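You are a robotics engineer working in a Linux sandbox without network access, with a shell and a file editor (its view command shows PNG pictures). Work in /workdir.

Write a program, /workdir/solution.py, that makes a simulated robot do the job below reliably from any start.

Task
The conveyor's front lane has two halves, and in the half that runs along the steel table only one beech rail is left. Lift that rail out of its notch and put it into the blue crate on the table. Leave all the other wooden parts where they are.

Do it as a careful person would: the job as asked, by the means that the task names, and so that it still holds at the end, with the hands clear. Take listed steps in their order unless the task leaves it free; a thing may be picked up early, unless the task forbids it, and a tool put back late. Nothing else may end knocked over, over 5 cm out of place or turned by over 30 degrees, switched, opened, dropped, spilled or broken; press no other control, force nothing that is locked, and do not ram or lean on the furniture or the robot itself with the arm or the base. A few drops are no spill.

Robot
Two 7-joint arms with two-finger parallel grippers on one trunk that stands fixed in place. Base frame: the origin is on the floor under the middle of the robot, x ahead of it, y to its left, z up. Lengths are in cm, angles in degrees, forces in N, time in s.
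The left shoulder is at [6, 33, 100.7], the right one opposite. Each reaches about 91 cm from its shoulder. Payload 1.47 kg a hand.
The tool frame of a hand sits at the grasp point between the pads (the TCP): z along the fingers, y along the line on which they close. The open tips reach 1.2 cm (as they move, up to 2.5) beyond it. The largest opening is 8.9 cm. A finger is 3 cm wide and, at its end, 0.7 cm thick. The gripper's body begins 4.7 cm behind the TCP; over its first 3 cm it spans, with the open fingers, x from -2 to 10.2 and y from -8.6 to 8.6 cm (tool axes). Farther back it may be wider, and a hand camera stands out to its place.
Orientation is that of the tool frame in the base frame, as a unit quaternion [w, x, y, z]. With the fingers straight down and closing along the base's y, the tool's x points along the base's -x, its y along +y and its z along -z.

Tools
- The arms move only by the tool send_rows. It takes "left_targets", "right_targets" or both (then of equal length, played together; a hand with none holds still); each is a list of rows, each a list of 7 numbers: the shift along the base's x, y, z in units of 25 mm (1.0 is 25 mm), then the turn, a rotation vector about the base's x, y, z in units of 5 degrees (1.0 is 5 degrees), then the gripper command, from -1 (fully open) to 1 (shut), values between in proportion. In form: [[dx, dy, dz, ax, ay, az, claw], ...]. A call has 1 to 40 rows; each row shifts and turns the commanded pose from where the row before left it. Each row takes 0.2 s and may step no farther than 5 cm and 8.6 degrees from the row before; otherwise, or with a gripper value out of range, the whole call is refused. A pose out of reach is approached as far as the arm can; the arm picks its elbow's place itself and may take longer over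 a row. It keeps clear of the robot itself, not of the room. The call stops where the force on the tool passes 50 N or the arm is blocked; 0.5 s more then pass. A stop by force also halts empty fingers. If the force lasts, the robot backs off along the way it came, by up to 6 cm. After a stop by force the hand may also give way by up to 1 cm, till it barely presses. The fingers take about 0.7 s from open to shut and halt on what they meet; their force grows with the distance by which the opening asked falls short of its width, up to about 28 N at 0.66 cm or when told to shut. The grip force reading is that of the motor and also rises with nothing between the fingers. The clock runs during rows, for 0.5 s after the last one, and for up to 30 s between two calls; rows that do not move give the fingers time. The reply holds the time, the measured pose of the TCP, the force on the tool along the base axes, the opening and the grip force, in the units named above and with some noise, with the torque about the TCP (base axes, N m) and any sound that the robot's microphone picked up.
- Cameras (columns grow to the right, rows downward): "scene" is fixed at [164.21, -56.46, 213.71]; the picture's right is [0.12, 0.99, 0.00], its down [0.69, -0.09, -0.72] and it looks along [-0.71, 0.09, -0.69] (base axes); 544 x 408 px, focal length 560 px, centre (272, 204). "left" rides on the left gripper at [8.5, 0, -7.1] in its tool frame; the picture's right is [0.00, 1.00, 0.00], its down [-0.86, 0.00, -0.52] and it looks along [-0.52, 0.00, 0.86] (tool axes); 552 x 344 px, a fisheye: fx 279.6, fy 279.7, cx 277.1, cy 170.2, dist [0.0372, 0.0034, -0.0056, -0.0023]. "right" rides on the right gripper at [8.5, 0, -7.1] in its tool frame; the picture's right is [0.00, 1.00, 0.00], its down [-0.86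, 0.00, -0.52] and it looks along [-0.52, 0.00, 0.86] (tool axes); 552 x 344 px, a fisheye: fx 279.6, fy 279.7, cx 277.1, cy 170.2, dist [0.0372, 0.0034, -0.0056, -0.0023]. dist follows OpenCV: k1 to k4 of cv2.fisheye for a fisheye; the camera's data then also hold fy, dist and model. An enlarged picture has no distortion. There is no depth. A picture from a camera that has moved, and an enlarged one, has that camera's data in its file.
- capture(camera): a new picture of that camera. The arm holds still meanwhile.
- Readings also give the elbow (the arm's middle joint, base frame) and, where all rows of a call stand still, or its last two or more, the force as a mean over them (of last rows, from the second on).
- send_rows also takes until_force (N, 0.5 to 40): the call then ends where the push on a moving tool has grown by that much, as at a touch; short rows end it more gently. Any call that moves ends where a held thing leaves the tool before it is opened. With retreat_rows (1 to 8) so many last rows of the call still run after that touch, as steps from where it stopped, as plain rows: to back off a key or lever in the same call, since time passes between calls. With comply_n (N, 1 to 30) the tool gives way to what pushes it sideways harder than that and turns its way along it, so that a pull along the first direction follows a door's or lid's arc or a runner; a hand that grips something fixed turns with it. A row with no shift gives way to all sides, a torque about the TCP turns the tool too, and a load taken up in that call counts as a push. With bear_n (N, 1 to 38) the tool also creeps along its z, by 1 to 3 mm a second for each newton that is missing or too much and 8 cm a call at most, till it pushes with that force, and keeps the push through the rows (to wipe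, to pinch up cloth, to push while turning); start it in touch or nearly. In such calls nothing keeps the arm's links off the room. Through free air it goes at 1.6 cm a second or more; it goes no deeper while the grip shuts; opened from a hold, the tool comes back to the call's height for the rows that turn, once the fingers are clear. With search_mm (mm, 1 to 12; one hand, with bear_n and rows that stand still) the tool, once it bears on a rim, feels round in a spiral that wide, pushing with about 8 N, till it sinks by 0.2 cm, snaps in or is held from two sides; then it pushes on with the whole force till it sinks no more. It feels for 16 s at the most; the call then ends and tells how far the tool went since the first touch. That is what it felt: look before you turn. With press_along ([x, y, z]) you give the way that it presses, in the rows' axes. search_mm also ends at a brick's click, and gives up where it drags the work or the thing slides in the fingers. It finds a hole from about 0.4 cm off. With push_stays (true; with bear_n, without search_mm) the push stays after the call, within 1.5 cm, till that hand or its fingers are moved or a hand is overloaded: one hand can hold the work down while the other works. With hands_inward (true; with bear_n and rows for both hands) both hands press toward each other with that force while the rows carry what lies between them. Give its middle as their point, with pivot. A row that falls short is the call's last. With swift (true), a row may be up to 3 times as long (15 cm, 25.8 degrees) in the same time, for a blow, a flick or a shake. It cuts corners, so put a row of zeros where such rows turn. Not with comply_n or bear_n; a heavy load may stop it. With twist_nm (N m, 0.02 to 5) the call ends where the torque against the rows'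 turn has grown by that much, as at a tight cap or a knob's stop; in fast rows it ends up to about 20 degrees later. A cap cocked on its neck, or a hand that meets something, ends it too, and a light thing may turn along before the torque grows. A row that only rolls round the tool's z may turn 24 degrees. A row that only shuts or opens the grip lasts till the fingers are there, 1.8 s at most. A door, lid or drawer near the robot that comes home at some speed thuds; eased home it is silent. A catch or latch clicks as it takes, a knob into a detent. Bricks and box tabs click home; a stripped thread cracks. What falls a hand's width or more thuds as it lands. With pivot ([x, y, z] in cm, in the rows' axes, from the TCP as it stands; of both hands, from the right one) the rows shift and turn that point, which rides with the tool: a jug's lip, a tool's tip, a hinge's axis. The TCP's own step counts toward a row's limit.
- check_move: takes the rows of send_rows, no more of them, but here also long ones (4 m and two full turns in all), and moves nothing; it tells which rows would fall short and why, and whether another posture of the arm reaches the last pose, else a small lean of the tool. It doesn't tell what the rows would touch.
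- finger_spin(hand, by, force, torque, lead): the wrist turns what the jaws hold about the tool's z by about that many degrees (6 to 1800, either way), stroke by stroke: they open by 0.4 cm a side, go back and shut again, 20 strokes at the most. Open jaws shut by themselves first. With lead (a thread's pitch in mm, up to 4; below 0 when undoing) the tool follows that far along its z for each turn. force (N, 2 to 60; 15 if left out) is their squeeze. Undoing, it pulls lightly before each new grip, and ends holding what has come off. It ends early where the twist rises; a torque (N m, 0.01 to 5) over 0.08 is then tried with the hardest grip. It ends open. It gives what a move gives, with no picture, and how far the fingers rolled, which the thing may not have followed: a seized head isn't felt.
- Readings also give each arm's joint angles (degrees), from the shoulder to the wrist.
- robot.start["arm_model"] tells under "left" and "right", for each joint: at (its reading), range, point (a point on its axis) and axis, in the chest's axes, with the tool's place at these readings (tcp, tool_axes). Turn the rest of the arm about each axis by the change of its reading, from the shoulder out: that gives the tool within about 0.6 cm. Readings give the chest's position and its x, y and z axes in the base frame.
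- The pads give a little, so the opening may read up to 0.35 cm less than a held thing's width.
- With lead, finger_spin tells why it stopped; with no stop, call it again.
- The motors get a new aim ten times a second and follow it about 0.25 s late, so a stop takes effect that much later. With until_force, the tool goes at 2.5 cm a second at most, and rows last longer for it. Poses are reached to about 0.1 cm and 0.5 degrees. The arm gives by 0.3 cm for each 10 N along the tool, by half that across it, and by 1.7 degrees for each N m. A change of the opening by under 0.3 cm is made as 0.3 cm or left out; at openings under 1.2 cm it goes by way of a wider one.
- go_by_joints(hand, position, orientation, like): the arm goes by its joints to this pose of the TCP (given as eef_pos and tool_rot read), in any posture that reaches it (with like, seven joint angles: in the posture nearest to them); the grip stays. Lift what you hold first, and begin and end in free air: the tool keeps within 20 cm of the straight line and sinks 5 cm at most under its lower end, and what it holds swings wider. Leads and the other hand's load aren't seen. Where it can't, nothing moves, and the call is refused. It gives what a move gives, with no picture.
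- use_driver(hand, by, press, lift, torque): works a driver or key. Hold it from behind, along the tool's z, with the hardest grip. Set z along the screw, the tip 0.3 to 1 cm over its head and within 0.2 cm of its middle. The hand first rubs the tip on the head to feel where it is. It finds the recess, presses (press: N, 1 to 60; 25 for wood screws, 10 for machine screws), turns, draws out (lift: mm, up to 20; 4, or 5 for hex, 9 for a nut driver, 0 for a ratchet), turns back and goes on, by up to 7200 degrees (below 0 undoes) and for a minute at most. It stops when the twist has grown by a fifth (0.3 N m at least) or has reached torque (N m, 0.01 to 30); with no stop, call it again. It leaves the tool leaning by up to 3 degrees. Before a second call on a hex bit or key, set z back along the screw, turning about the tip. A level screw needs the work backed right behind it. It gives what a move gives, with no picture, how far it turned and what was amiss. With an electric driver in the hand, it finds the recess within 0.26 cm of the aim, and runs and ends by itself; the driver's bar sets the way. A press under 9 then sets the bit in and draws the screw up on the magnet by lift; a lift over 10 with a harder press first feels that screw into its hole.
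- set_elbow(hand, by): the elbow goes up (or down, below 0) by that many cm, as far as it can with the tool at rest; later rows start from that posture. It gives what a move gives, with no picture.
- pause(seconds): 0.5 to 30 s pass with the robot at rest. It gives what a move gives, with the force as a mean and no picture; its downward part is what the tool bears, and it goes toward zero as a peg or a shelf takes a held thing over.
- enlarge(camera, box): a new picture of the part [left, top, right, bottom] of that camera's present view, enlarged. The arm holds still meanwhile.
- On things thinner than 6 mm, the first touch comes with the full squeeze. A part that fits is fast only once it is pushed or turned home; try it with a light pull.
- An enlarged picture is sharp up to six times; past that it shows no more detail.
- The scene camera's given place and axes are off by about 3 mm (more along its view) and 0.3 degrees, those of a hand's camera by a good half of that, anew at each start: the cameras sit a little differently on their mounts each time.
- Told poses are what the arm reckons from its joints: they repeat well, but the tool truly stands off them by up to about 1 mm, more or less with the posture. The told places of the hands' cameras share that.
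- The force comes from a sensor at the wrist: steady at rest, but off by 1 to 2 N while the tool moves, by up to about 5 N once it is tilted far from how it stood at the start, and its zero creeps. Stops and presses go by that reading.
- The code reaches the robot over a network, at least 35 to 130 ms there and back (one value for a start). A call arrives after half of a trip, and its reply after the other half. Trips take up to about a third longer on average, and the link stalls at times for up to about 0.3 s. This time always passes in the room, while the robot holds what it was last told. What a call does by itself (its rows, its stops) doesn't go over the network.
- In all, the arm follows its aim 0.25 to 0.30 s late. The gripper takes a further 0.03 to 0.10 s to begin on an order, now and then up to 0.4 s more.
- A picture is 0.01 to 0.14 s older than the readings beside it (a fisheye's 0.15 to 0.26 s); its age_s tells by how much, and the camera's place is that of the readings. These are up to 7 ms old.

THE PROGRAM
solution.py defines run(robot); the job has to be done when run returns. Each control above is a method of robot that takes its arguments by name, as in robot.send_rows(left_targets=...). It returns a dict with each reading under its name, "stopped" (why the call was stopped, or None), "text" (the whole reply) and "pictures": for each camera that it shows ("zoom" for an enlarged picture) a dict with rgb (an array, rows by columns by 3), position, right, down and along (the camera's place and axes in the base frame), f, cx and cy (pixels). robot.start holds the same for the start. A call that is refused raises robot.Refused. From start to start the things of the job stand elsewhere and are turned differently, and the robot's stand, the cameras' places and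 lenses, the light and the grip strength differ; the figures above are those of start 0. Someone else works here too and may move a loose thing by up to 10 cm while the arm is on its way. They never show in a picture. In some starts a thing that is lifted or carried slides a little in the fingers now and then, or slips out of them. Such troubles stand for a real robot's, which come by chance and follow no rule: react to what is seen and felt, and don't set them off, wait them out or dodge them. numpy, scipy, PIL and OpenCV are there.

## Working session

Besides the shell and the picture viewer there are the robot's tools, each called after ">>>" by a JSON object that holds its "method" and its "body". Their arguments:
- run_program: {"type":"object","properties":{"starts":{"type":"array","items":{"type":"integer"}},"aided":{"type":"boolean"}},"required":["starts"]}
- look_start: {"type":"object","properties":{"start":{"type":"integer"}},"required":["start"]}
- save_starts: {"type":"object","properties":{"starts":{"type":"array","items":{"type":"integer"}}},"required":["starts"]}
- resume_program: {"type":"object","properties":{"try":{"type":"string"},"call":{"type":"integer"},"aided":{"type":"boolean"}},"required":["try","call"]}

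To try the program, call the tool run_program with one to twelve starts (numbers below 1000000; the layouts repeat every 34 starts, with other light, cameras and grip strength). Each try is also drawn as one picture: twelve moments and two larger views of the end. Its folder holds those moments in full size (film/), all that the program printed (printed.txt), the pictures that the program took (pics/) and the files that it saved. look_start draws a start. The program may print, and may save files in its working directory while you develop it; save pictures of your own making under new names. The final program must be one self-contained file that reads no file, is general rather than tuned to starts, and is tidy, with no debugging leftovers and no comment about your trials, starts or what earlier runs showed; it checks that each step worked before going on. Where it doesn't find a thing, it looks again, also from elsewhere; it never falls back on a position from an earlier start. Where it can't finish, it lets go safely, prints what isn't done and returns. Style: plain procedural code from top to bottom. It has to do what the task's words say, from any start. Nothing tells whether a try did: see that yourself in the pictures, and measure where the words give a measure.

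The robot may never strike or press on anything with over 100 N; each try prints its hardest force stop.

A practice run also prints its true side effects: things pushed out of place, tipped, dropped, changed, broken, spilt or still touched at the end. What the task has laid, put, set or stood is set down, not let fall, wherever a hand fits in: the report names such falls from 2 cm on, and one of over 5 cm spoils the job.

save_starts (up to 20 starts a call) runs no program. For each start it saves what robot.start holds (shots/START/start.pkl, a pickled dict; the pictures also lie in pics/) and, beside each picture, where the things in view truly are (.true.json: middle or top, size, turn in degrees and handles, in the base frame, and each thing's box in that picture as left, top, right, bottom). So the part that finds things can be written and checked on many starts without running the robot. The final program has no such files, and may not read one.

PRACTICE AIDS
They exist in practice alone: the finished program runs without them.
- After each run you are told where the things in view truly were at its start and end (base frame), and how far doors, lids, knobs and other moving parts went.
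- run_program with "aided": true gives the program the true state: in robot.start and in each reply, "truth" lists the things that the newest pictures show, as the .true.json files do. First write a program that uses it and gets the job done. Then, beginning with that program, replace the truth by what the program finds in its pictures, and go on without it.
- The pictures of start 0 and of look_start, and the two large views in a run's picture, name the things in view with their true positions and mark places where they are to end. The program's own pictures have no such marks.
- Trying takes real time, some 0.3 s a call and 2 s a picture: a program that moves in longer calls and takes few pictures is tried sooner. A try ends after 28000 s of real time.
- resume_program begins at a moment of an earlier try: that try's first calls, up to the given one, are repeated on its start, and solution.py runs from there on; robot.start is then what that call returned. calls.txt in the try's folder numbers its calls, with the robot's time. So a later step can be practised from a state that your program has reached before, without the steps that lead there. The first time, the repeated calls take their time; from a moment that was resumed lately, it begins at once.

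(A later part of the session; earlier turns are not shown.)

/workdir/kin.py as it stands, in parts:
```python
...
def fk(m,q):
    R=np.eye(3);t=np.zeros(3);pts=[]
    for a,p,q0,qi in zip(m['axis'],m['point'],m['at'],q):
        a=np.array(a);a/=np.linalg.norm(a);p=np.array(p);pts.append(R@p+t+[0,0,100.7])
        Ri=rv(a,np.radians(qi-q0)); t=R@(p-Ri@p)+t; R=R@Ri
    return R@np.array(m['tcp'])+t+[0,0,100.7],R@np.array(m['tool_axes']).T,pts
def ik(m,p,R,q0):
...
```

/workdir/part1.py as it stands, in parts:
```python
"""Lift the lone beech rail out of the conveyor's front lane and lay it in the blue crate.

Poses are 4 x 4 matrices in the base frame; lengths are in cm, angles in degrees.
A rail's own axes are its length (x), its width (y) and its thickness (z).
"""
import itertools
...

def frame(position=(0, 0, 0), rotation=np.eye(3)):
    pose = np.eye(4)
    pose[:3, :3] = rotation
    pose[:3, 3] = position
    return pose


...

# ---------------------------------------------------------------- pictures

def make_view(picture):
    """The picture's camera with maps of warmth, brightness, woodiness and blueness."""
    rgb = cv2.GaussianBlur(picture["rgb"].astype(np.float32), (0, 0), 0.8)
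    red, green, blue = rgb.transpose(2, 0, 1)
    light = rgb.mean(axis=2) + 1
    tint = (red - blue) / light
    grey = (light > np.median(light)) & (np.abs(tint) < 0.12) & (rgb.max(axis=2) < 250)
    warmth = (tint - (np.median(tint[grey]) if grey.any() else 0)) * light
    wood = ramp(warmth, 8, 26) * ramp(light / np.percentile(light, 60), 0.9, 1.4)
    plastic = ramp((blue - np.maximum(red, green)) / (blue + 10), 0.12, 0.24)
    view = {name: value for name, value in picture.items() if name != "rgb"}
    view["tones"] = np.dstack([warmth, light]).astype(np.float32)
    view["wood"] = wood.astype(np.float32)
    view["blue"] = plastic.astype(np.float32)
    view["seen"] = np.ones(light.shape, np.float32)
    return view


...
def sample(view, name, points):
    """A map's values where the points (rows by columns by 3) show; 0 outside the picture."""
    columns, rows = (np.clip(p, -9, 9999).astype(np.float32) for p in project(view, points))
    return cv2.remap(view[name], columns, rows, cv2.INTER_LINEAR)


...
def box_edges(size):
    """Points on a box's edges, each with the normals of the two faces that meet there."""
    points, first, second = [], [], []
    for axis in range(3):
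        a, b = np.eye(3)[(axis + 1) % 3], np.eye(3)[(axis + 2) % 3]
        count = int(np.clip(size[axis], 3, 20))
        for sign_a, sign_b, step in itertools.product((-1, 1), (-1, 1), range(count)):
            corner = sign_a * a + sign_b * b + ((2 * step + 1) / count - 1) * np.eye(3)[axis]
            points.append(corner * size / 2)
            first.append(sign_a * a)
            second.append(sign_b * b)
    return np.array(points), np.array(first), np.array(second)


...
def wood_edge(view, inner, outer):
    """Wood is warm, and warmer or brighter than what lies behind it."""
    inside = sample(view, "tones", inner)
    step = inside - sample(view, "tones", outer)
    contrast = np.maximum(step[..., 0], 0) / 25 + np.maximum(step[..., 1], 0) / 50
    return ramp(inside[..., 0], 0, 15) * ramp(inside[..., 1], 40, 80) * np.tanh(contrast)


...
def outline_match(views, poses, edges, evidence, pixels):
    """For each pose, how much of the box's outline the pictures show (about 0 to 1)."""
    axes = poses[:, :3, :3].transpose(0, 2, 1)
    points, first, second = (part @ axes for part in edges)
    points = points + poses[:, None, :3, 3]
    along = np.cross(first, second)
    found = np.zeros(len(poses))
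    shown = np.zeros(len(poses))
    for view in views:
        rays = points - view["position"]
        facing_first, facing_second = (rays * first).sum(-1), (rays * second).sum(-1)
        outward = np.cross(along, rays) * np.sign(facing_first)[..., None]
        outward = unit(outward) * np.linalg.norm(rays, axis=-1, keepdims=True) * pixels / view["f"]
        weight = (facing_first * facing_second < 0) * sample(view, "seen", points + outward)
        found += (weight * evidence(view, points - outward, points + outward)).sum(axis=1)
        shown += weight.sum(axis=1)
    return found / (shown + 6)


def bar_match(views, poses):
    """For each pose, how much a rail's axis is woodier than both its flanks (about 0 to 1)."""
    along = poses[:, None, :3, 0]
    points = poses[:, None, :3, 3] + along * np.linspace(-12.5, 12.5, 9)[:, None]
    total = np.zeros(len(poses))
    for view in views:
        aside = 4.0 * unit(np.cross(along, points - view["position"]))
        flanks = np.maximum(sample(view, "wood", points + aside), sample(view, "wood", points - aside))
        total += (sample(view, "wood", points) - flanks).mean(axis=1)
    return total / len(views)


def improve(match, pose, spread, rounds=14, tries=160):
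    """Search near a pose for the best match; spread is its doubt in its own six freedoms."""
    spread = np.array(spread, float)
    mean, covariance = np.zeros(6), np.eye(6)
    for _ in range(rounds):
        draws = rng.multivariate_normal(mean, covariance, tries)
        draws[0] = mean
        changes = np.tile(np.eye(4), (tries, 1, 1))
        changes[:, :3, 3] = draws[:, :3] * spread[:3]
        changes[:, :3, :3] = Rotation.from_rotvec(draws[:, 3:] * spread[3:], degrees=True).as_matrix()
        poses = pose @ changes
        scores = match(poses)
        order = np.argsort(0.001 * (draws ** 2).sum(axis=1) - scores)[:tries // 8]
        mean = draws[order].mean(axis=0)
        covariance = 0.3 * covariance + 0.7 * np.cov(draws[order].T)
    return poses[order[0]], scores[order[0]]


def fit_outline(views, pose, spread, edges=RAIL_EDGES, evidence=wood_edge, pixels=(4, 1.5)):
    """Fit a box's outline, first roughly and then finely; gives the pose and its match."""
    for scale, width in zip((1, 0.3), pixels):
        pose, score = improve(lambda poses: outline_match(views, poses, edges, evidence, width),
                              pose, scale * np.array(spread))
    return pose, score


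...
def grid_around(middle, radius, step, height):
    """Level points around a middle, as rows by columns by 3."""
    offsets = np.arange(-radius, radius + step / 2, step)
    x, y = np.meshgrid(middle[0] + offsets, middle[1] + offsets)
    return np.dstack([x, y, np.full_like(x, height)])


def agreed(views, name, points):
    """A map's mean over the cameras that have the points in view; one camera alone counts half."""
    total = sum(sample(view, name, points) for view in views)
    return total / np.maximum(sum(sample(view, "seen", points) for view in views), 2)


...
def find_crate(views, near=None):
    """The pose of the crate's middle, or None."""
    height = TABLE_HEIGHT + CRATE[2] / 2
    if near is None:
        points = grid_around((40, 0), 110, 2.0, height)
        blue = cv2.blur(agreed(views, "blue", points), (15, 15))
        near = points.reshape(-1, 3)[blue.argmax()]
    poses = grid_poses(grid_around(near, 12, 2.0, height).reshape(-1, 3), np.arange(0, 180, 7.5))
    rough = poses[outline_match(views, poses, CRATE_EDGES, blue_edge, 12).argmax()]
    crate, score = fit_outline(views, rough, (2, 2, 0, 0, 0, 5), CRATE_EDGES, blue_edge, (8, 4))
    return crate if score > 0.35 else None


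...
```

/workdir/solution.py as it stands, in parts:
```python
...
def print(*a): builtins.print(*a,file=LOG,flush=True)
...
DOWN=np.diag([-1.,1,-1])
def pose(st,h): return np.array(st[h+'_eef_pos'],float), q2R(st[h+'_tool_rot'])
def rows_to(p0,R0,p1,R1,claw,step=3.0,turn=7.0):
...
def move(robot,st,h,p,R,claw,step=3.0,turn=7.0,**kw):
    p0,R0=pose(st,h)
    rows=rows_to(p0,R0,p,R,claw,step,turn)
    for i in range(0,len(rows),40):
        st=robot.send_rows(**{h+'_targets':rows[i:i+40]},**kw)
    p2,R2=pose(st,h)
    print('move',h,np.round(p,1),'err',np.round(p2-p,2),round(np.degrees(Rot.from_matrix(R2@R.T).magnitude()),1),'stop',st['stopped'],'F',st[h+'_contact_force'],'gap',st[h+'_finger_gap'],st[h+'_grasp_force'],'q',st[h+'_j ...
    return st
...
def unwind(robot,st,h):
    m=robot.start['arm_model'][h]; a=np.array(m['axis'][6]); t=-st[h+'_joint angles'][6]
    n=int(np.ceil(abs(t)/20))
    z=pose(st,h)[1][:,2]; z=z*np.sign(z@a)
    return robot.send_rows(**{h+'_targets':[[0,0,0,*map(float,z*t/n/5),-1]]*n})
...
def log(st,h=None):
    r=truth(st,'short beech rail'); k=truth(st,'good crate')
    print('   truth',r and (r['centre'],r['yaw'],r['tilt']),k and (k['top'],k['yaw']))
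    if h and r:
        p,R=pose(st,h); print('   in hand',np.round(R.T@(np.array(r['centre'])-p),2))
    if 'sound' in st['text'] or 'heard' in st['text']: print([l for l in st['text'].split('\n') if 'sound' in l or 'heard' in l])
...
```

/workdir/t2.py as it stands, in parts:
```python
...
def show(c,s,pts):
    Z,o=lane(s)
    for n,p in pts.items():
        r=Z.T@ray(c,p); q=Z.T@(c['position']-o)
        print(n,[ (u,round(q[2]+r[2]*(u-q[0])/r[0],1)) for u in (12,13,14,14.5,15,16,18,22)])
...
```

```bash
cd /workdir && cat > main.py <<'E'
"""Lift the lone beech rail out of the conveyor's front lane and lay it in the blue crate.

Poses are 4 x 4 matrices in the base frame; lengths are in cm, angles in degrees.
A rail's own axes are its length (x), its width (y) and its thickness (z).
"""
import itertools

import cv2
import numpy as np
from scipy.spatial.transform import Rotation

RAIL = np.array([28.0, 4.2, 1.8])
CRATE = np.array([40.0, 30.0, 17.0])
CRATE_WALL = 1.9
CRATE_FLOOR = 1.2
TABLE_HEIGHT = 74.0
LANE_HEIGHT = 73.0

HANDS = ("left", "right")
OTHER = {"left": "right", "right": "left"}
SIDE = {"left": 1, "right": -1}
SHOULDER = {"left": np.array([6.0, 33.0, 100.7]), "right": np.array([6.0, -33.0, 100.7])}
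REACH = 91.0
OPEN = 8.9
TIP_LENGTH = 2.4
CAMERA_PLACE = (8.5, 0.0, -7.1)
CAMERA_TILT = -31.3
HAND_OUTLINE = np.array([*itertools.product((-1.5, 1.5), (-4.2, 4.2), (TIP_LENGTH,)),
                         *itertools.product((-2, 2), (-8.6, 8.6), (-4.7, -7.7)),
                         *itertools.product((-5, 10.2), (-4, 4), (-4.7, -10, -15, -20))])

TRAVEL_HEIGHT = 108.0
MEETING_POINT = (58.0, 2.0, TRAVEL_HEIGHT)
HAND_SPACING = 7.0
STANDOFF = 10.0
TOUCH = 6.0
ATTEMPTS = 4

readings = {}
openings = {}
rng = np.random.default_rng(0)


# ---------------------------------------------------------------- geometry

def frame(position=(0, 0, 0), rotation=np.eye(3)):
    pose = np.eye(4)
    pose[:3, :3] = rotation
    pose[:3, 3] = position
    return pose


def shift(x=0.0, y=0.0, z=0.0):
    return frame((x, y, z))


def turn(axis, degrees):
    return frame(rotation=Rotation.from_euler(axis, degrees, degrees=True).as_matrix())


def inverse(pose):
    return np.linalg.inv(pose)


def apply(pose, points):
    return points @ pose[:3, :3].T + pose[:3, 3]


def unit(vectors):
    return vectors / (np.linalg.norm(vectors, axis=-1, keepdims=True) + 1e-9)


def ramp(values, low, high):
    return np.clip((values - low) / (high - low), 0, 1)


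def change(start, end):
    """The shift and the rotation vector that lead from one pose to another."""
    rotation = Rotation.from_matrix(end[:3, :3] @ start[:3, :3].T)
    return end[:3, 3] - start[:3, 3], rotation.as_rotvec(degrees=True)


def alike(a, b, cm, degrees):
    offset, angle = change(a, b)
    return np.linalg.norm(offset) < cm and np.linalg.norm(angle) < degrees


def at_height(pose, height):
    return shift(z=height - pose[2, 3]) @ pose


def pointing_away(pose, origin):
    """The same box with its x pointing away from the origin."""
    return pose if pose[:2, 0] @ (pose[:2, 3] - origin[:2]) > 0 else pose @ turn("z", 180)


def levelled(pose):
    return frame(pose[:3, 3]) @ turn("z", np.degrees(np.arctan2(pose[1, 0], pose[0, 0])))


def nearest_hand(pose):
    return min(HANDS, key=lambda hand: np.linalg.norm(pose[:3, 3] - SHOULDER[hand]))


# ---------------------------------------------------------------- pictures

def make_view(picture):
    """The picture's camera with maps of warmth, brightness, woodiness and blueness."""
    rgb = cv2.GaussianBlur(picture["rgb"].astype(np.float32), (0, 0), 0.8)
    red, green, blue = rgb.transpose(2, 0, 1)
    light = rgb.mean(axis=2) + 1
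    tint = (red - blue) / light
    grey = (light > np.median(light)) & (np.abs(tint) < 0.12) & (rgb.max(axis=2) < 250)
    warmth = (tint - (np.median(tint[grey]) if grey.any() else 0)) * light
    wood = ramp(warmth, 8, 26) * ramp(light / np.percentile(light, 60), 0.9, 1.4)
    plastic = ramp((blue - np.maximum(red, green)) / (blue + 10), 0.12, 0.24)
    view = {name: value for name, value in picture.items() if name != "rgb"}
    view["tones"] = np.dstack([warmth, light]).astype(np.float32)
    view["wood"] = wood.astype(np.float32)
    view["blue"] = plastic.astype(np.float32)
    view["seen"] = np.ones(light.shape, np.float32)
    return view


def capture(robot, *cameras):
    return [make_view(robot.capture(camera=camera)["pictures"][camera]) for camera in cameras]


def project(view, points):
    rays = points - view["position"]
    x, y, z = rays @ view["right"], rays @ view["down"], rays @ view["along"]
    if view.get("model") == "fisheye":
        radius = np.hypot(x, y) + 1e-9
        angle = np.minimum(np.arctan2(radius, z), 1.4)
        scale = angle * np.polyval([*view["dist"][::-1], 1], angle * angle) / radius
    else:
        scale = 1 / np.maximum(z, 1e-3)
    return view["cx"] + view["f"] * x * scale, view["cy"] + view.get("fy", view["f"]) * y * scale


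def sample(view, name, points):
    """A map's values where the points (rows by columns by 3) show; 0 outside the picture."""
    columns, rows = (np.clip(p, -9, 9999).astype(np.float32) for p in project(view, points))
    return cv2.remap(view[name], columns, rows, cv2.INTER_LINEAR)


def agreed(views, name, points):
    """A map's mean over the cameras that have the points in view; one camera alone counts half."""
    total = sum(sample(view, name, points) for view in views)
    return total / np.maximum(sum(sample(view, "seen", points) for view in views), 2)


# ---------------------------------------------------------------- fitting shapes to pictures

def box_edges(size):
    """Points on a box's edges, each with the normals of the two faces that meet there."""
    points, first, second = [], [], []
    for axis in range(3):
        a, b = np.eye(3)[(axis + 1) % 3], np.eye(3)[(axis + 2) % 3]
        count = int(np.clip(size[axis], 3, 14))
        for sign_a, sign_b, step in itertools.product((-1, 1), (-1, 1), range(count)):
            corner = sign_a * a + sign_b * b + ((2 * step + 1) / count - 1) * np.eye(3)[axis]
            points.append(corner * size / 2)
            first.append(sign_a * a)
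            second.append(sign_b * b)
    return np.array(points), np.array(first), np.array(second)


RAIL_EDGES = box_edges(RAIL)
CRATE_EDGES = box_edges(CRATE)


def wood_edge(view, inner, outer):
    """Wood is warm, and warmer or brighter than what lies behind it."""
    inside = sample(view, "tones", inner)
    step = inside - sample(view, "tones", outer)
    contrast = np.maximum(step[..., 0], 0) / 25 + np.maximum(step[..., 1], 0) / 50
    return ramp(inside[..., 0], 0, 15) * ramp(inside[..., 1], 40, 80) * np.tanh(contrast)


def blue_edge(view, inner, outer):
    return sample(view, "blue", inner) - sample(view, "blue", outer)


def outline_match(views, poses, edges, evidence, pixels):
    """For each pose, how much of the box's outline the pictures show (about 0 to 1)."""
    axes = poses[:, :3, :3].transpose(0, 2, 1)
    points, first, second = (part @ axes for part in edges)
    points = points + poses[:, None, :3, 3]
    along = np.cross(first, second)
    found = np.zeros(len(poses))
    shown = np.zeros(len(poses))
    for view in views:
        rays = points - view["position"]
        facing_first, facing_second = (rays * first).sum(-1), (rays * second).sum(-1)
        outward = np.cross(along, rays) * np.sign(facing_first)[..., None]
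        outward = unit(outward) * np.linalg.norm(rays, axis=-1, keepdims=True) * pixels / view["f"]
        weight = (facing_first * facing_second < 0) * sample(view, "seen", points + outward)
        found += (weight * evidence(view, points - outward, points + outward)).sum(axis=1)
        shown += weight.sum(axis=1)
    return found / (shown + 6)


def bar_match(views, poses):
    """For each pose, how much a rail's axis is woodier than both its flanks (about 0 to 1)."""
    along = poses[:, None, :3, 0]
    points = poses[:, None, :3, 3] + along * np.linspace(-12.5, 12.5, 9)[:, None]
    total = np.zeros(len(poses))
    for view in views:
        aside = 4.0 * unit(np.cross(along, points - view["position"]))
        flanks = np.maximum(sample(view, "wood", points + aside), sample(view, "wood", points - aside))
        total += (sample(view, "wood", points) - flanks).mean(axis=1)
    return total / len(views)


def improve(match, pose, spread, rounds=14, tries=160):
    """Search near a pose for the best match; spread is its doubt in its own six freedoms."""
    spread = np.array(spread, float)
    mean, covariance = np.zeros(6), np.eye(6)
    for _ in range(rounds):
        draws = rng.multivariate_normal(mean, covariance, tries)
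        draws[0] = mean
        changes = np.tile(np.eye(4), (tries, 1, 1))
        changes[:, :3, 3] = draws[:, :3] * spread[:3]
        changes[:, :3, :3] = Rotation.from_rotvec(draws[:, 3:] * spread[3:], degrees=True).as_matrix()
        poses = pose @ changes
        scores = match(poses)
        order = np.argsort(0.001 * (draws ** 2).sum(axis=1) - scores)[:tries // 8]
        steps = draws[order] - mean
        covariance = 0.3 * covariance + 0.7 * steps.T @ steps / len(steps)
        mean = draws[order].mean(axis=0)
    return poses[order[0]], scores[order[0]]


def fit_outline(views, pose, spread, edges=RAIL_EDGES, evidence=wood_edge, pixels=(5, 1.5)):
    """Fit a box's outline, first roughly and then finely; gives the pose and its match."""
    for scale, width in zip((1, 0.3), pixels):
        pose, score = improve(lambda poses: outline_match(views, poses, edges, evidence, width),
                              pose, scale * np.array(spread))
    return pose, score


def best_of(fits):
    return max(fits, key=lambda fit: fit[1], default=(None, 0.0))


def grid_poses(points, yaws):
    poses = np.tile([turn("z", yaw) for yaw in yaws], (len(points), 1, 1))
    poses[:, :3, 3] = np.repeat(points, len(yaws), axis=0)
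    return poses


def grid_around(middle, radius, step, height):
    """Level points around a middle, as rows by columns by 3."""
    offsets = np.arange(-radius, radius + step / 2, step)
    x, y = np.meshgrid(middle[0] + offsets, middle[1] + offsets)
    return np.dstack([x, y, np.full_like(x, height)])


# ---------------------------------------------------------------- finding the crate and the rail

def find_crate(views):
    """The pose of the crate's middle, or None."""
    height = TABLE_HEIGHT + CRATE[2] / 2
    points = grid_around((30, 0), 100, 2.0, height)
    blue = cv2.blur(agreed(views, "blue", points), (15, 15))
    places = grid_around(points.reshape(-1, 3)[blue.argmax()], 12, 3.0, height).reshape(-1, 3)
    poses = grid_poses(places, range(0, 180, 10))
    rough = poses[outline_match(views, poses, CRATE_EDGES, blue_edge, 14).argmax()]
    crate, score = fit_outline(views, rough, (2, 2, 0, 0, 0, 5), CRATE_EDGES, blue_edge, (8, 4))
    return crate if score > 0.3 else None


def wooden_bars(views, middle, radius, heights):
    """Rough poses of the rail-long bars of wood within reach around a place, the clearest first."""
    layers = np.concatenate([grid_around(middle, radius, 1.5, height) for height in heights])
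    within_reach = np.any([np.linalg.norm(layers - SHOULDER[hand], axis=-1) < REACH for hand in HANDS], axis=0)
    wood = (agreed(views, "wood", layers) * within_reach).ravel()
    seeds = layers.reshape(-1, 3)[np.argsort(-wood)[:1500]]
    yaws = range(0, 180, 6)
    scores = np.array([bar_match(views, grid_poses(seeds, [yaw])) for yaw in yaws])
    bars = []
    for index in np.argsort(-scores.max(axis=0)):
        if scores[:, index].max() < 0.15:
            break
        offsets = [np.abs(apply(inverse(bar), seeds[index])) for bar in bars]
        if not any(offset[0] < 20 and offset[1] < 4 for offset in offsets):
            bars.append(frame(seeds[index]) @ turn("z", yaws[scores[:, index].argmax()]))
    return bars


def loneness(views, bar, crate):
    """How clearly a bar has empty notches beside it and the full half of the lane beyond, away from the table."""
    bar = levelled(bar)
    away = -np.sign(apply(inverse(bar), crate[:3, 3])[1])
    across = np.arange(-20, 61, 1.0)
    u, v = np.meshgrid(np.linspace(-8, 8, 9), away * across)
    wood = agreed(views, "wood", apply(bar, np.dstack([u, v, np.zeros_like(u)]))).mean(axis=1)
    beside = wood[(np.abs(across) > 6) & (np.abs(across) < 14)].max()
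    return min(wood[np.abs(across) < 2].max() - beside, 3 * wood[across > 20].mean())


def find_lone_rail(views, crate):
    """The rough pose of the one rail in the half of the lane that runs along the table, or None."""
    bars = wooden_bars(views, (30, 0), 85, [LANE_HEIGHT])
    bar, score = best_of((bar, min(loneness(views, bar, crate), bar_match(views, bar[None])[0])) for bar in bars)
    return bar if score > 0.2 else None


def find_stray_rail(views, first_views, first_rail, near):
    """The rough pose of a rail near a place where no other wood lay at the start, or None."""
    for bar in wooden_bars(views, near[:3, 3], 36, [LANE_HEIGHT, TABLE_HEIGHT + 2, TABLE_HEIGHT + 10, TABLE_HEIGHT + 18]):
        if np.linalg.norm(change(bar, first_rail)[0]) < 8 or bar_match(first_views, bar[None])[0] < 0.1:
            return bar
    return None


def fit_rail(views, rough):
    """The full pose of a rail, however it is rolled about its length, or None."""
    rough, _ = improve(lambda poses: bar_match(views, poses), rough, (2, 1, 2, 0, 4, 4), rounds=8)
    rail, score = best_of(fit_outline(views, rough @ turn("x", roll), (1.5, 0.7, 1.0, 15, 3, 3))
                          for roll in (0, 45, 90, 135))
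    return rail if score > 0.45 else None


def fit_held_rail(views, pose, held):
    """Where the rail lies in a hand at a pose, or None; it can only slide and swing between the pads."""
    slides = itertools.product(np.arange(-3, 4.1, 1), np.arange(-1, 3.1, 0.5), range(-30, 91, 3))
    poses = np.array([pose @ shift(x, 0, z) @ turn("y", -swing) @ held for x, z, swing in slides])
    rough = poses[outline_match(views, poses, RAIL_EDGES, wood_edge, 8).argmax()]
    closing = np.abs(held[1, :3])
    rail, score = fit_outline(views, rough, [*(0.7 * (1 - closing) + 0.05), *(3 * closing)])
    return inverse(pose) @ rail if score > 0.35 else None


def lies_in(crate, rail):
    points = apply(inverse(crate) @ rail, RAIL_EDGES[0])
    return bool((np.abs(points) < CRATE / 2).all())


# ---------------------------------------------------------------- moving the hands

def tool(hand):
    w, x, y, z = readings[hand + "_tool_rot"]
    return frame(readings[hand + "_eef_pos"], Rotation.from_quat([x, y, z, w]).as_matrix())


def make_row(hand, offset=(0, 0, 0), angle=(0, 0, 0)):
    return [*(float(d) / 2.5 for d in offset), *(float(a) / 5 for a in angle), 1 - 2 * float(openings[hand]) / OPEN]


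def send(robot, hand, rows, **options):
    readings.update(robot.send_rows(**{hand + "_targets": rows}, **options))


def reaches(robot, hand, *goals):
    poses = [tool(hand), *goals]
    rows = [make_row(hand, *change(start, end)) for start, end in zip(poses, poses[1:])]
    return hand + " hand would fall short" not in robot.check_move(**{hand + "_targets": rows})


def move(robot, hand, goal, step=3.0, **options):
    """Go straight to a pose and let the arm settle; tells whether it got there."""
    offset, angle = change(tool(hand), goal)
    count = int(min(38, 1 + max(np.linalg.norm(offset) / step, np.linalg.norm(angle) / 7)))
    send(robot, hand, [make_row(hand, offset / count, angle / count)] * count + [make_row(hand)] * 2, **options)
    return not readings["stopped"] and alike(tool(hand), goal, 1.0, 3)


def set_opening(robot, hand, opening):
    openings[hand] = opening
    send(robot, hand, [make_row(hand)] * 3)


def holds(hand):
    return openings[hand] == 0 and readings[hand + "_finger_gap"] > RAIL[2] / 2


def carry(robot, hand, goal, **options):
    """Move with the rail in the hand; tells whether it is still held."""
    for _ in range(3):
        if move(robot, hand, goal, **options):
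            break
        set_opening(robot, hand, 0)
        if not holds(hand):
            break
    return holds(hand)


def unwind_wrist(robot, hand):
    """Roll the wrist to the middle of its range, which brings the camera to the far side."""
    model = robot.start["arm_model"][hand]
    sense = np.sign(np.dot(model["axis"][6], model["tool_axes"][2]))
    angle = -sense * readings[hand + "_joint angles"][6] * tool(hand)[:3, 2]
    count = int(1 + np.linalg.norm(angle) / 20)
    send(robot, hand, [make_row(hand, angle=angle / count)] * count)


def viewpoint(eye, target, along):
    """The tool's pose that puts its camera at the eye, aimed at the target, with `along` up the picture."""
    sight = unit(target - eye)
    sideways = unit(np.cross(sight, along))
    camera = frame(eye, np.column_stack([np.cross(sideways, sight), sideways, sight]))
    return camera @ inverse(frame(CAMERA_PLACE) @ turn("y", CAMERA_TILT))


def rest(robot, hand, target):
    """Take the hand up to its own side, clear of everything, with its camera on the target."""
    eye = np.array([46.0, 28.0 * SIDE[hand], 126.0])
    sight = unit(unit(target - eye) + [0, 0, -0.5])
    return move(robot, hand, viewpoint(eye, eye + sight, [1, 0, 0]))


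def look_around(robot, target):
    """Pictures from all cameras, with both hands at rest."""
    for hand in HANDS:
        rest(robot, hand, np.asarray(target, float))
    return capture(robot, "scene", *HANDS)


def look_closely(robot, rough):
    """Two near pictures of a rail, from its left and from its right."""
    hand = nearest_hand(rough)
    rail = levelled(pointing_away(rough, SHOULDER[hand]))
    views = []
    for roll in (20, -20):
        eye = (rail @ turn("x", roll * SIDE[hand]) @ shift(-2, 0, 35))[:3, 3]
        move(robot, hand, viewpoint(eye, rail[:3, 3], rail[:3, 0]))
        views += capture(robot, hand)
    return views


# ---------------------------------------------------------------- planning grips

def span(held, axis):
    """The size of the held rail along the tool's y (1) or z (2)."""
    return np.abs(held[axis, 1:3]) @ RAIL[1:]


def clear_of(crate, pose):
    """Whether a hand at the pose is wholly inside the crate's walls or wholly outside them."""
    points = apply(inverse(crate) @ pose, HAND_OUTLINE)
    beyond = (np.abs(points[points[:, 2] < CRATE[2] / 2 + 1, :2]) - CRATE[:2] / 2).max(axis=1)
    return bool((beyond < -CRATE_WALL).all() or (beyond > 1).all())


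def grips_on(rail):
    """Ways to hold a lying rail from above, the steepest first, as the rail's pose in the tool's frame.

    Across its width it is taken near the middle. Across its thickness it is taken toward
    the near end, where the conveyor leaves room for the lower finger.
    """
    grips = []
    for roll in (0, 90, 180, 270):
        offset, depth = (1.5, 1.5) if roll % 180 == 0 else (6.5, 0.8)
        grips.append(shift(offset, 0, depth) @ turn("x", roll))
    grips.sort(key=lambda held: (rail @ inverse(held))[2, 2])
    return [held for held in grips if (rail @ inverse(held))[2, 2] < -0.5]


def laying_pose(hand, held, crate):
    """The tool's pose that lays the rail along the middle of the crate's floor."""
    floor = pointing_away(crate, SHOULDER[hand]) @ shift(z=CRATE_FLOOR - CRATE[2] / 2)
    lowest = max(TIP_LENGTH, held[2, 3] + span(held, 2) / 2)
    return floor @ turn("x", 180) @ shift(-held[0, 3], 0, -lowest)


def plan_pick(robot, rail, crate):
    """The hand and grip to take the rail with, if possible the hand that is nearer the crate."""
    for hand in (nearest_hand(crate), OTHER[nearest_hand(crate)]):
        rail = pointing_away(rail, SHOULDER[hand])
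        for held in grips_on(rail):
            grip = rail @ inverse(held)
            ready = grip @ shift(z=-STANDOFF)
            if clear_of(crate, grip) and clear_of(crate, ready) and reaches(robot, hand, shift(z=12) @ ready, ready, grip):
                return hand, held
    return None, None


# ---------------------------------------------------------------- the steps of the job

def survey(robot):
    """The crate, the lone rail and the pictures that show how everything lay."""
    views = [make_view(picture) for picture in robot.start["pictures"].values()]
    for target in ((65, 0, LANE_HEIGHT), (45, 60, LANE_HEIGHT), (45, -60, LANE_HEIGHT), (90, 0, LANE_HEIGHT)):
        views = views[-3:] + look_around(robot, target)
        crate = find_crate(views)
        rough = None if crate is None else find_lone_rail(views, crate)
        if rough is None:
            continue
        close_views = look_closely(robot, rough)
        rail = fit_rail(close_views, rough)
        if rail is not None and loneness(close_views, rail, crate) > 0.1:
            return crate, rail, views
    return None, None, views


def close_on(robot, hand, grip, held):
    """Go in from the standoff and shut the fingers; backs out again unless they have the rail."""
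    ready, opening = tool(hand), openings[hand]
    if move(robot, hand, grip, step=1.0, until_force=TOUCH):
        set_opening(robot, hand, 0)
        if abs(readings[hand + "_finger_gap"] - span(held, 1)) < 0.6:
            return True
        set_opening(robot, hand, opening)
    move(robot, hand, ready, step=2.0)
    return False


def pick_up(robot, hand, rail, held):
    """Take the rail and lift it to travel height; tells whether the hand has it."""
    rail = pointing_away(rail, SHOULDER[hand])
    ready = rail @ inverse(held) @ shift(z=-STANDOFF)
    openings[hand] = span(held, 1) + 2.4
    if move(robot, hand, shift(z=12) @ ready) and move(robot, hand, ready):
        rail, score = fit_outline(capture(robot, hand), rail, 0.3 * np.array([0, *np.abs(held[1, 1:3]), 0, 0, 0]))
        if score > 0.35 and close_on(robot, hand, rail @ inverse(held), held):
            inward = -4.0 * levelled(rail)[:3, 0]
            if carry(robot, hand, shift(z=5) @ tool(hand), step=1.0):
                move(robot, hand, frame(inward + [0, 0, 2]) @ tool(hand), until_force=TOUCH)
    carry(robot, hand, at_height(tool(hand), TRAVEL_HEIGHT)) if holds(hand) else move(robot, hand, at_height(tool(hand), TRAVEL_HEIGHT))
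    return holds(hand)


def hand_over(robot, giver, held):
    """Pass the rail to the other hand; gives the hand that was left to hold it, and its grip."""
    taker = OTHER[giver]
    squared = shift(*held[:3, 3]) @ frame(rotation=held[:3, :3])
    meeting = frame(MEETING_POINT) @ turn("x", 180 - 45 * SIDE[giver]) @ frame(rotation=held[:3, :3])
    across = turn("x", -90 * SIDE[giver]) @ frame(rotation=held[:3, :3])
    facing = meeting @ inverse(across)
    lookout = viewpoint((facing @ shift(-2, 0, -33))[:3, 3], meeting[:3, 3], meeting[:3, 0])
    openings[taker] = span(across, 1) + 2.8
    for _ in range(2 * ATTEMPTS):
        move(robot, taker, lookout)
        if not carry(robot, giver, meeting @ inverse(held)):
            break
        seen = fit_held_rail(capture(robot, taker, giver), tool(giver), squared)
        if seen is None:
            continue
        held = seen
        rail = tool(giver) @ held
        if not alike(rail, meeting, 3.0, 10):
            continue
        offset = min(0.0, -inverse(held)[0, 3] - HAND_SPACING)
        taken = shift(offset, 0, 0.6) @ across
        grip = rail @ inverse(taken)
        if move(robot, taker, grip @ shift(z=-STANDOFF)) and close_on(robot, taker, grip, taken):
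            set_opening(robot, giver, span(squared, 1) + 3.0)
            move(robot, giver, tool(giver) @ shift(z=-12))
            return taker, taken
    return giver, squared


def lower_and_release(robot, hand, goal, anywhere=False):
    """Lower the rail till it touches, let go if that is at the goal, and rise; tells whether it let go."""
    move(robot, hand, shift(z=4) @ goal, step=0.5, until_force=TOUCH)
    if not readings["stopped"]:
        move(robot, hand, shift(z=-2) @ goal, step=0.3, until_force=TOUCH)
    down = readings["stopped"] and (anywhere or tool(hand)[2, 3] < goal[2, 3] + 2)
    if down or not holds(hand):
        set_opening(robot, hand, readings[hand + "_finger_gap"] + 2.4)
    move(robot, hand, at_height(tool(hand), TABLE_HEIGHT + CRATE[2] + 7))
    return not holds(hand)


def lay_in_crate(robot, hand, held, crate):
    """Carry the rail over the crate, check where that stands, and lay the rail in it; gives the crate's pose."""
    rest(robot, OTHER[hand], crate[:3, 3])
    for _ in range(ATTEMPTS):
        goal = laying_pose(hand, held, crate)
        if not carry(robot, hand, at_height(goal, TABLE_HEIGHT + CRATE[2] + 7)):
            break
        seen = find_crate(capture(robot, "scene", *HANDS))
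        if seen is None:
            continue
        crate = seen
        if alike(goal, laying_pose(hand, held, crate), 2.0, 8):
            if lower_and_release(robot, hand, laying_pose(hand, held, crate)):
                break
    return crate


def run(robot):
    readings.update(robot.start)
    for hand in HANDS:
        openings[hand] = OPEN
        unwind_wrist(robot, hand)
    crate, rail, first_views = survey(robot)
    if rail is None:
        print("Not done: the crate and the lone rail were not both found.")
        return
    first_rail = last_place = rail
    for _ in range(ATTEMPTS):
        if rail is not None:
            if lies_in(crate, rail):
                break
            hand, held = plan_pick(robot, rail, crate)
            if hand is None:
                break
            if hand != nearest_hand(rail):
                rest(robot, OTHER[hand], rail[:3, 3])
            if pick_up(robot, hand, rail, held):
                home = pointing_away(rail, SHOULDER[hand]) @ inverse(held)
                if hand != nearest_hand(crate):
                    hand, held = hand_over(robot, hand, held)
                if holds(hand) and hand == nearest_hand(crate):
                    crate = lay_in_crate(robot, hand, held, crate)
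                    home = laying_pose(hand, held, crate)
                if holds(hand) and carry(robot, hand, at_height(home, TRAVEL_HEIGHT)):
                    lower_and_release(robot, hand, home, anywhere=True)
            last_place = tool(hand)
        for hand in HANDS:
            openings[hand] = OPEN
        views = look_around(robot, last_place[:3, 3] * [1, 1, 0] + [0, 0, TABLE_HEIGHT])
        crate = crate if (seen := find_crate(views)) is None else seen
        rough = find_stray_rail(views, first_views, first_rail, last_place)
        rail = None if rough is None else fit_rail(look_closely(robot, rough), rough)
    for hand in HANDS:
        rest(robot, hand, crate[:3, 3])
    if rail is not None and lies_in(crate, rail):
        print("Done: the rail lies in the crate.")
    else:
        print("Not done: the rail was not seen lying in the crate.")
E
cat > devtail.py <<'E'


# ================= dev logging only
import builtins as _b, time as _t, json as _j
_LOG=open('log.txt','w'); _SEEN={}; _TR=[]
def _p(*a): _b.print(*a,file=_LOG,flush=True)
def _note(r):
    if isinstance(r,dict):
        for t in r.get('truth',[]) or []: _SEEN[t['name']]=t
        for l in r.get('text','').split('\n'):
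            if 'heard' in l: _p('   !!',l)
    return r
def _err(pose,t,crate=False):
    c=np.array(t['top'])+[0,0,7.3] if crate else np.array(t['centre'])
    d=inverse(frame(c)@turn('z',t['yaw']))@pose
    if d[0,0]<0: d=d@turn('z',180)
    return np.round(d[:3,3],2).tolist(), np.round([(np.degrees(np.arctan2(d[2,1],d[1,1]))+90)%180-90,np.degrees(np.arcsin(d[2,0])),np.degrees(np.arctan2(d[1,0],d[0,0]))],1).tolist()
class _R:
    def __init__(s,r): s.r=r; s.start=_note(r.start); s.Refused=r.Refused
    def __getattr__(s,n):
        f=getattr(s.r,n)
        def g(**k):
            o=_note(f(**k))
            if n=='capture': _TR.append({'camera':k['camera'],'rail':_SEEN.get('short beech rail'),'crate':_SEEN.get('good crate'),'tools':{h:tool(h).tolist() for h in HANDS}}); _j.dump(_TR,open('captures.json','w'))
            if n=='check_move': _p('   check',o['text'][:150])
            return o
        return g
def _wrap(name,show):
    f=globals()[name]
    def g(*a,**k):
        t0=_t.process_time(); o=f(*a,**k); _p(name,show(o,*a),'cpu %.1f'%(_t.process_time()-t0),'t',readings.get('time')); return o
    globals()[name]=g
def _rail(o,*a): return o if o is None or 'short beech rail' not in _SEEN else (_err(o,_SEEN['short beech rail']),_SEEN['short beech rail']['tilt'])
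_S=[]
_fo=fit_outline
def fit_outline(*a,**k):
    o=_fo(*a,**k); _p('      score %.2f'%o[1], _rail(o[0]) if len(a)==3 and len(a[0])==1 else ''); return o
_wrap('find_crate',lambda o,*a:o if o is None or 'good crate' not in _SEEN else _err(o,_SEEN['good crate'],True))
for _n in ('find_lone_rail','find_stray_rail','fit_rail'): _wrap(_n,_rail)
_wrap('fit_held_rail',lambda o,v,p,h:o if o is None else (_rail(p@o),'held',np.round(o[:3,3],1).tolist(),'swing %.0f'%np.degrees(np.arctan2(o[2,0],o[0,0]))))
_wrap('move',lambda o,r,h,g,*a:(h,bool(o),np.round(g[:3,3],1).tolist(),np.round([np.linalg.norm(x) for x in change(tool(h),g)],1).tolist(),(readings['stopped'] or '')[:70],readings[h+'_finger_gap'],readings[h+'_grasp_force'],np.round(readings[h+'_joint angles']).astype(int).tolist()))
_wrap('set_opening',lambda o,r,h,x:(h,round(float(x),1),readings[h+'_finger_gap'],readings[h+'_grasp_force'],readings[h+'_contact_force']))
_run=run
def run(robot): _run(_R(robot))
E
cat > build.sh <<'E'
if [ "$1" = dev ]; then cat main.py devtail.py > solution.py; else cp main.py solution.py; fi; python3 -c "import solution" && rm -f log.txt
E
sh build.sh dev; echo ok
```

```text
ok
```

>>> {"method": "run_program", "body": {"starts": [1,0], "aided": true}}

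```text
start 1: the program ran to its end; ended at 105 s after 51 calls; force stops 0; side effects: none; picture: runs/010_start1/film.png
truly, at the start (base frame, cm): short beech rail middle [58.9, 32.4, 72.8], turned 45.0 degrees; good crate top [56.1, -41.8, 75.2], turned -140.0 degrees
truly, at the end (base frame, cm): short beech rail middle [55.8, -41.9, 76.1], turned 40.0 degrees; good crate top [56.1, -41.8, 75.2], turned -140.0 degrees; blue crate middle [56.1, -41.8, 82.5], turned -140.0 degrees
truly, parts that move: pressure knob turns from 0 (shut) to 1440 (open) degrees: 1440 at the start, 1440 to 1440 on the way, 1440 at the end
Done: the rail lies in the crate.

start 0: the program ran to its end; ended at 91 s after 40 calls; force stops 0; side effects: none; picture: runs/010_start0/film.png
truly, at the start (base frame, cm): short beech rail middle [64.5, -18.8, 72.8], turned 0.0 degrees; good crate top [22.6, -70.2, 75.2], turned 177.0 degrees
truly, at the end (base frame, cm): short beech rail middle [22.9, -70.8, 77.3], turned -2.0 degrees; good crate top [22.6, -70.2, 75.2], turned 177.0 degrees
truly, parts that move: pressure knob turns from 0 (shut) to 1440 (open) degrees: 1440 at the start, 1440 to 1440 on the way, 1440 at the end
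Done: the rail lies in the crate.
```

```bash
cd /workdir && cat runs/010_start1/log.txt | cut -c1-200; echo; cat runs/010_start0/log.txt | cut -c1-200
```

```text
move ('left', True, [44.7, 24.5, 115.6], [0.1, 0.2], '', 8.89, 0.0, [23, -49, -10, 146, -6, 36, 24]) cpu 0.0 t 7.4
move ('right', True, [44.7, -24.5, 115.6], [0.1, 0.4], '', 8.89, 0.0, [24, -49, -11, 146, -7, 36, 25]) cpu 0.0 t 10.4
      score 0.90 
find_crate ([0.27, 0.37, 0.0], [0.0, 0.0, 0.3]) cpu 3.5 t 10.4
find_lone_rail (([0.85, 0.71, 0.2], [0.0, 0.0, -3.0]), 45) cpu 1.3 t 10.4
move ('left', True, [60.9, 24.0, 95.9], [0.1, 0.1], '', 8.89, 0.1, [4, 19, 23, 102, -49, 73, 82]) cpu 0.0 t 18.6
move ('left', True, [49.7, 36.4, 95.9], [0.1, 0.5], '', 8.89, 0.1, [-9, -23, 2, 157, -37, 8, 76]) cpu 0.0 t 21.1
      score 0.56 
      score 0.56 
      score 0.43 
      score 0.44 
fit_rail (([0.16, -0.15, 0.06], [50.2, -0.6, -0.4]), 45) cpu 1.8 t 21.1
   check right hand would fall short: row 1, 2, 3 (row 1: the arm would meet the other arm; short by 15.4 cm and 20.0 degrees; no clear posture reaches the las
   check right hand would fall short: row 1, 2, 3 (row 1: the arm is stretched; short by 11.0 cm and 16.0 degrees; no clear posture reaches the last pose from 
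   check every row is in reach
move ('left', True, [49.7, 32.8, 93.2], [0.1, 0.4], '', 4.2, 0.1, [55, -34, -66, 150, 7, 22, 26]) cpu 0.0 t 25.7
move ('left', True, [49.7, 32.8, 81.2], [0.0, 0.2], '', 4.2, 0.1, [87, -37, -101, 153, 11, 2, 12]) cpu 0.0 t 27.8
      score 0.58 (([0.16, 0.03, -0.09], [50.2, -0.6, -0.4]), 45)
move ('left', True, [54.0, 28.3, 73.4], [0.1, 0.2], '', 4.2, 0.0, [117, -50, -123, 144, 12, -13, 9]) cpu 0.0 t 33.4
set_opening ('left', 0.0, 1.78, 27.9, [1.8, -2.1, 2.9]) cpu 0.0 t 35.1
move ('left', True, [54.1, 28.1, 78.5], [0.3, 0.6], '', 1.78, 28.0, [111, -41, -115, 146, 14, -7, 13]) cpu 0.0 t 37.3
move ('left', True, [51.1, 25.5, 80.2], [0.1, 0.0], '', 1.78, 28.2, [106, -37, -106, 153, 16, -9, 16]) cpu 0.0 t 40.2
move ('left', True, [51.2, 25.4, 108.0], [0.1, 0.0], '', 1.78, 27.9, [47, -34, -40, 136, 5, 39, 47]) cpu 0.0 t 43.2
move ('right', True, [53.1, -13.8, 123.8], [0.0, 0.4], '', 7.0, 0.1, [45, -27, -23, 121, 19, 36, 24]) cpu 0.0 t 45.5
move ('left', True, [51.5, 2.6, 108.6], [0.0, 0.5], '', 1.78, 28.0, [110, -13, -84, 111, 34, 55, 8]) cpu 0.0 t 48.1
      score 0.62 
fit_held_rail ((([0.06, 0.17, 0.11], [45.1, 0.6, -0.6]), 45), 'held', [6.4, -0.0, 0.4], 'swing -0') cpu 1.1 t 48.1
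move ('right', True, [58.5, -5.1, 115.8], [0.0, 0.2], '', 7.0, 0.1, [48, 15, -44, 83, 56, 83, 0]) cpu 0.0 t 51.6
move ('right', True, [58.5, 1.9, 108.7], [0.1, 0.2], '', 7.0, 0.1, [55, 20, -43, 89, 61, 72, -3]) cpu 0.0 t 56.7
set_opening ('right', 0.0, 4.2, 28.0, [1.2, -1.2, 0.3]) cpu 0.0 t 58.5
set_opening ('left', 4.8, 4.83, 0.2, [0.0, 0.1, 0.4]) cpu 0.0 t 59.9
move ('left', True, [51.5, 11.1, 117.1], [0.1, 0.0], '', 4.83, 0.1, [91, -20, -70, 102, 25, 70, 13]) cpu 0.0 t 62.0
move ('left', True, [43.4, 21.1, 117.7], [0.0, 0.2], '', 4.83, 0.1, [41, -54, -24, 144, -2, 37, 32]) cpu 0.0 t 64.2
move ('right', True, [56.6, -41.9, 98.0], [0.1, 0.2], '', 4.2, 28.0, [43, 14, -58, 105, 13, 68, -60]) cpu 0.0 t 68.5
      score 0.73 
find_crate ([0.15, -0.1, 0.0], [0.0, 0.0, 0.1]) cpu 1.9 t 68.5
move ('right', True, [56.4, -41.5, 81.6], [0.2, 0.3], '', 4.2, 27.6, [35, 28, -47, 117, 29, 47, -70]) cpu 0.0 t 78.6
move ('right', False, [56.4, -41.5, 75.6], [2.0, 0.2], 'stopped in row 15 (right hand): the force on the tool changed by as mu', 4.2, 27.5, [31, 33, -43, 118, 33, 42, -72]) cpu 0.0 t 82.2
set_opening ('right', 6.6, 6.61, 0.1, [0.4, 0.0, 0.8]) cpu 0.0 t 83.7
move ('right', True, [56.3, -41.5, 98.0], [0.1, 0.1], '', 6.61, 0.1, [42, 12, -56, 106, 11, 68, -58]) cpu 0.0 t 86.1
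move ('left', True, [43.3, 21.7, 117.3], [0.0, 0.2], '', 8.86, 0.1, [40, -53, -23, 143, -4, 40, 32]) cpu 0.0 t 87.4
move ('right', True, [43.8, -29.8, 115.3], [0.1, 0.3], '', 8.89, 0.0, [29, -47, -10, 139, -33, 56, 27]) cpu 0.0 t 90.2
      score 0.89 
find_crate ([-0.08, 0.15, 0.0], [0.0, 0.0, 0.3]) cpu 2.0 t 90.2
find_stray_rail (([-0.34, -1.1, -3.1], [0.0, 0.0, 2.0]), 0) cpu 0.6 t 90.2
move ('right', True, [47.0, -40.1, 95.9], [0.1, 0.2], '', 8.89, 0.0, [41, -50, -64, 156, -53, 24, -29]) cpu 0.0 t 96.0
move ('right', True, [58.1, -52.5, 95.9], [0.1, 0.2], '', 8.89, 0.1, [88, -60, -96, 95, -21, 70, -46]) cpu 0.0 t 98.4
      score 0.82 
      score 0.81 
      score 0.74 
      score 0.82 
fit_rail (([0.23, 0.18, 0.35], [-16.3, -0.5, -0.6]), 0) cpu 2.0 t 98.4
move ('left', True, [43.4, 21.2, 117.7], [0.0, 0.4], '', 8.86, 0.0, [41, -54, -23, 145, -2, 37, 32]) cpu 0.0 t 101.9
move ('right', True, [44.0, -30.2, 115.3], [0.1, 0.2], '', 8.89, 0.0, [28, -48, -10, 140, -35, 55, 27]) cpu 0.0 t 105.2

move ('left', True, [44.7, 24.5, 115.6], [0.1, 0.3], '', 8.88, 0.1, [16, -49, -4, 146, 3, 36, 17]) cpu 0.0 t 7.9
move ('right', True, [44.7, -24.5, 115.6], [0.1, 0.4], '', 8.88, 0.1, [-19, -52, 20, 144, 41, 46, -11]) cpu 0.0 t 10.5
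      score 0.82 
find_crate ([0.01, 1.1, 0.0], [0.0, 0.0, 0.2]) cpu 3.6 t 10.5
find_lone_rail (([-1.0, -0.2, 0.2], [0.0, 0.0, 0.0]), 45) cpu 1.1 t 10.5
move ('right', True, [58.5, -10.7, 95.9], [0.1, 0.4], '', 8.88, 0.0, [-74, -41, 97, 120, 16, 31, 16]) cpu 0.0 t 18.8
move ('right', True, [58.5, -27.3, 95.9], [0.0, 0.1], '', 8.88, 0.0, [-41, -6, 47, 136, 59, 20, -38]) cpu 0.0 t 21.2
      score 0.82 
      score 0.82 
      score 0.81 
      score 0.61 
fit_rail (([-0.2, 0.24, -0.13], [47.3, 0.5, -0.1]), 45) cpu 1.8 t 21.2
   check every row is in reach
move ('right', True, [57.7, -11.2, 92.5], [0.1, 0.2], '', 4.16, 0.0, [11, 48, 44, 69, -58, 110, 53]) cpu 0.0 t 26.4
move ('right', True, [57.7, -11.2, 80.5], [0.1, 0.2], '', 4.16, 0.1, [11, 57, 42, 74, -61, 100, 61]) cpu 0.0 t 28.3
      score 0.69 (([-0.2, 0.22, -0.12], [47.3, 0.5, -0.1]), 45)
move ('right', True, [57.8, -18.0, 73.2], [0.1, 0.2], '', 4.16, 0.1, [2, 58, 39, 86, -66, 89, 64]) cpu 0.0 t 33.8
set_opening ('right', 0.0, 1.8, 28.1, [-1.5, -4.1, 5.6]) cpu 0.0 t 35.4
move ('right', True, [57.9, -18.3, 78.4], [0.4, 0.4], '', 1.8, 27.6, [1, 53, 42, 87, -64, 93, 62]) cpu 0.0 t 37.6
move ('right', True, [53.8, -18.0, 80.2], [0.1, 0.1], '', 1.8, 27.6, [-2, 46, 45, 97, -60, 92, 65]) cpu 0.0 t 40.5
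move ('right', True, [53.8, -18.0, 108.0], [0.1, 0.1], '', 1.8, 27.9, [0, 28, 50, 76, -52, 117, 42]) cpu 0.0 t 43.5
move ('left', True, [40.7, 21.1, 119.1], [0.0, 0.3], '', 8.88, 0.1, [31, -47, -21, 134, 23, 58, 14]) cpu 0.0 t 45.5
move ('right', True, [16.0, -71.0, 98.0], [0.1, 0.2], '', 1.8, 27.9, [-37, -19, -35, 130, -11, 66, -63]) cpu 0.0 t 51.0
      score 0.71 
find_crate ([0.01, 0.55, 0.0], [0.0, 0.0, 1.0]) cpu 1.5 t 51.0
move ('right', True, [16.1, -70.5, 82.1], [0.2, 0.3], '', 1.8, 28.0, [-34, -1, -41, 145, -1, 36, -72]) cpu 0.0 t 60.3
move ('right', False, [16.1, -70.5, 76.1], [2.0, 0.3], 'stopped in row 16 (right hand): the force on the tool changed by as mu', 1.8, 27.7, [-35, 8, -38, 146, 10, 29, -81]) cpu 0.0 t 64.0
set_opening ('right', 4.2, 4.24, 0.1, [0.0, -0.1, 0.3]) cpu 0.0 t 65.7
move ('right', True, [16.2, -70.5, 98.0], [0.0, 0.0], '', 4.24, 0.1, [-35, -20, -35, 131, -13, 66, -62]) cpu 0.0 t 68.1
move ('left', True, [40.4, 21.6, 118.9], [0.0, 0.3], '', 8.88, 0.0, [32, -46, -22, 132, 20, 62, 15]) cpu 0.0 t 69.3
move ('right', True, [39.5, -31.9, 117.9], [0.1, 0.4], '', 8.88, 0.1, [-30, -43, 30, 120, -4, 81, -7]) cpu 0.0 t 73.8
      score 0.76 
find_crate ([-0.02, 0.98, 0.0], [0.0, 0.0, 0.2]) cpu 1.8 t 73.8
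find_stray_rail (([-2.14, -1.29, -1.3], [0.0, 0.0, 2.0]), 90) cpu 0.6 t 73.8
move ('right', True, [15.7, -63.7, 98.9], [0.1, 0.2], '', 8.88, 0.1, [-35, -74, -53, 162, -32, 50, -64]) cpu 0.0 t 80.7
move ('right', True, [15.7, -80.3, 98.9], [0.1, 0.1], '', 8.88, 0.0, [24, -51, -94, 100, -12, 81, -61]) cpu 0.0 t 83.1
      score 0.66 
      score 0.68 
      score 0.68 
      score 0.68 
fit_rail (([0.04, -0.24, -0.21], [72.9, -0.6, 0.2]), 90) cpu 1.8 t 83.1
move ('left', True, [40.7, 21.1, 119.1], [0.1, 0.2], '', 8.88, 0.2, [32, -48, -22, 135, 22, 58, 14]) cpu 0.0 t 86.3
move ('right', True, [39.8, -32.5, 118.0], [0.2, 0.2], '', 8.88, 0.2, [-17, -40, 25, 122, -15, 80, 1]) cpu 0.0 t 91.1
```

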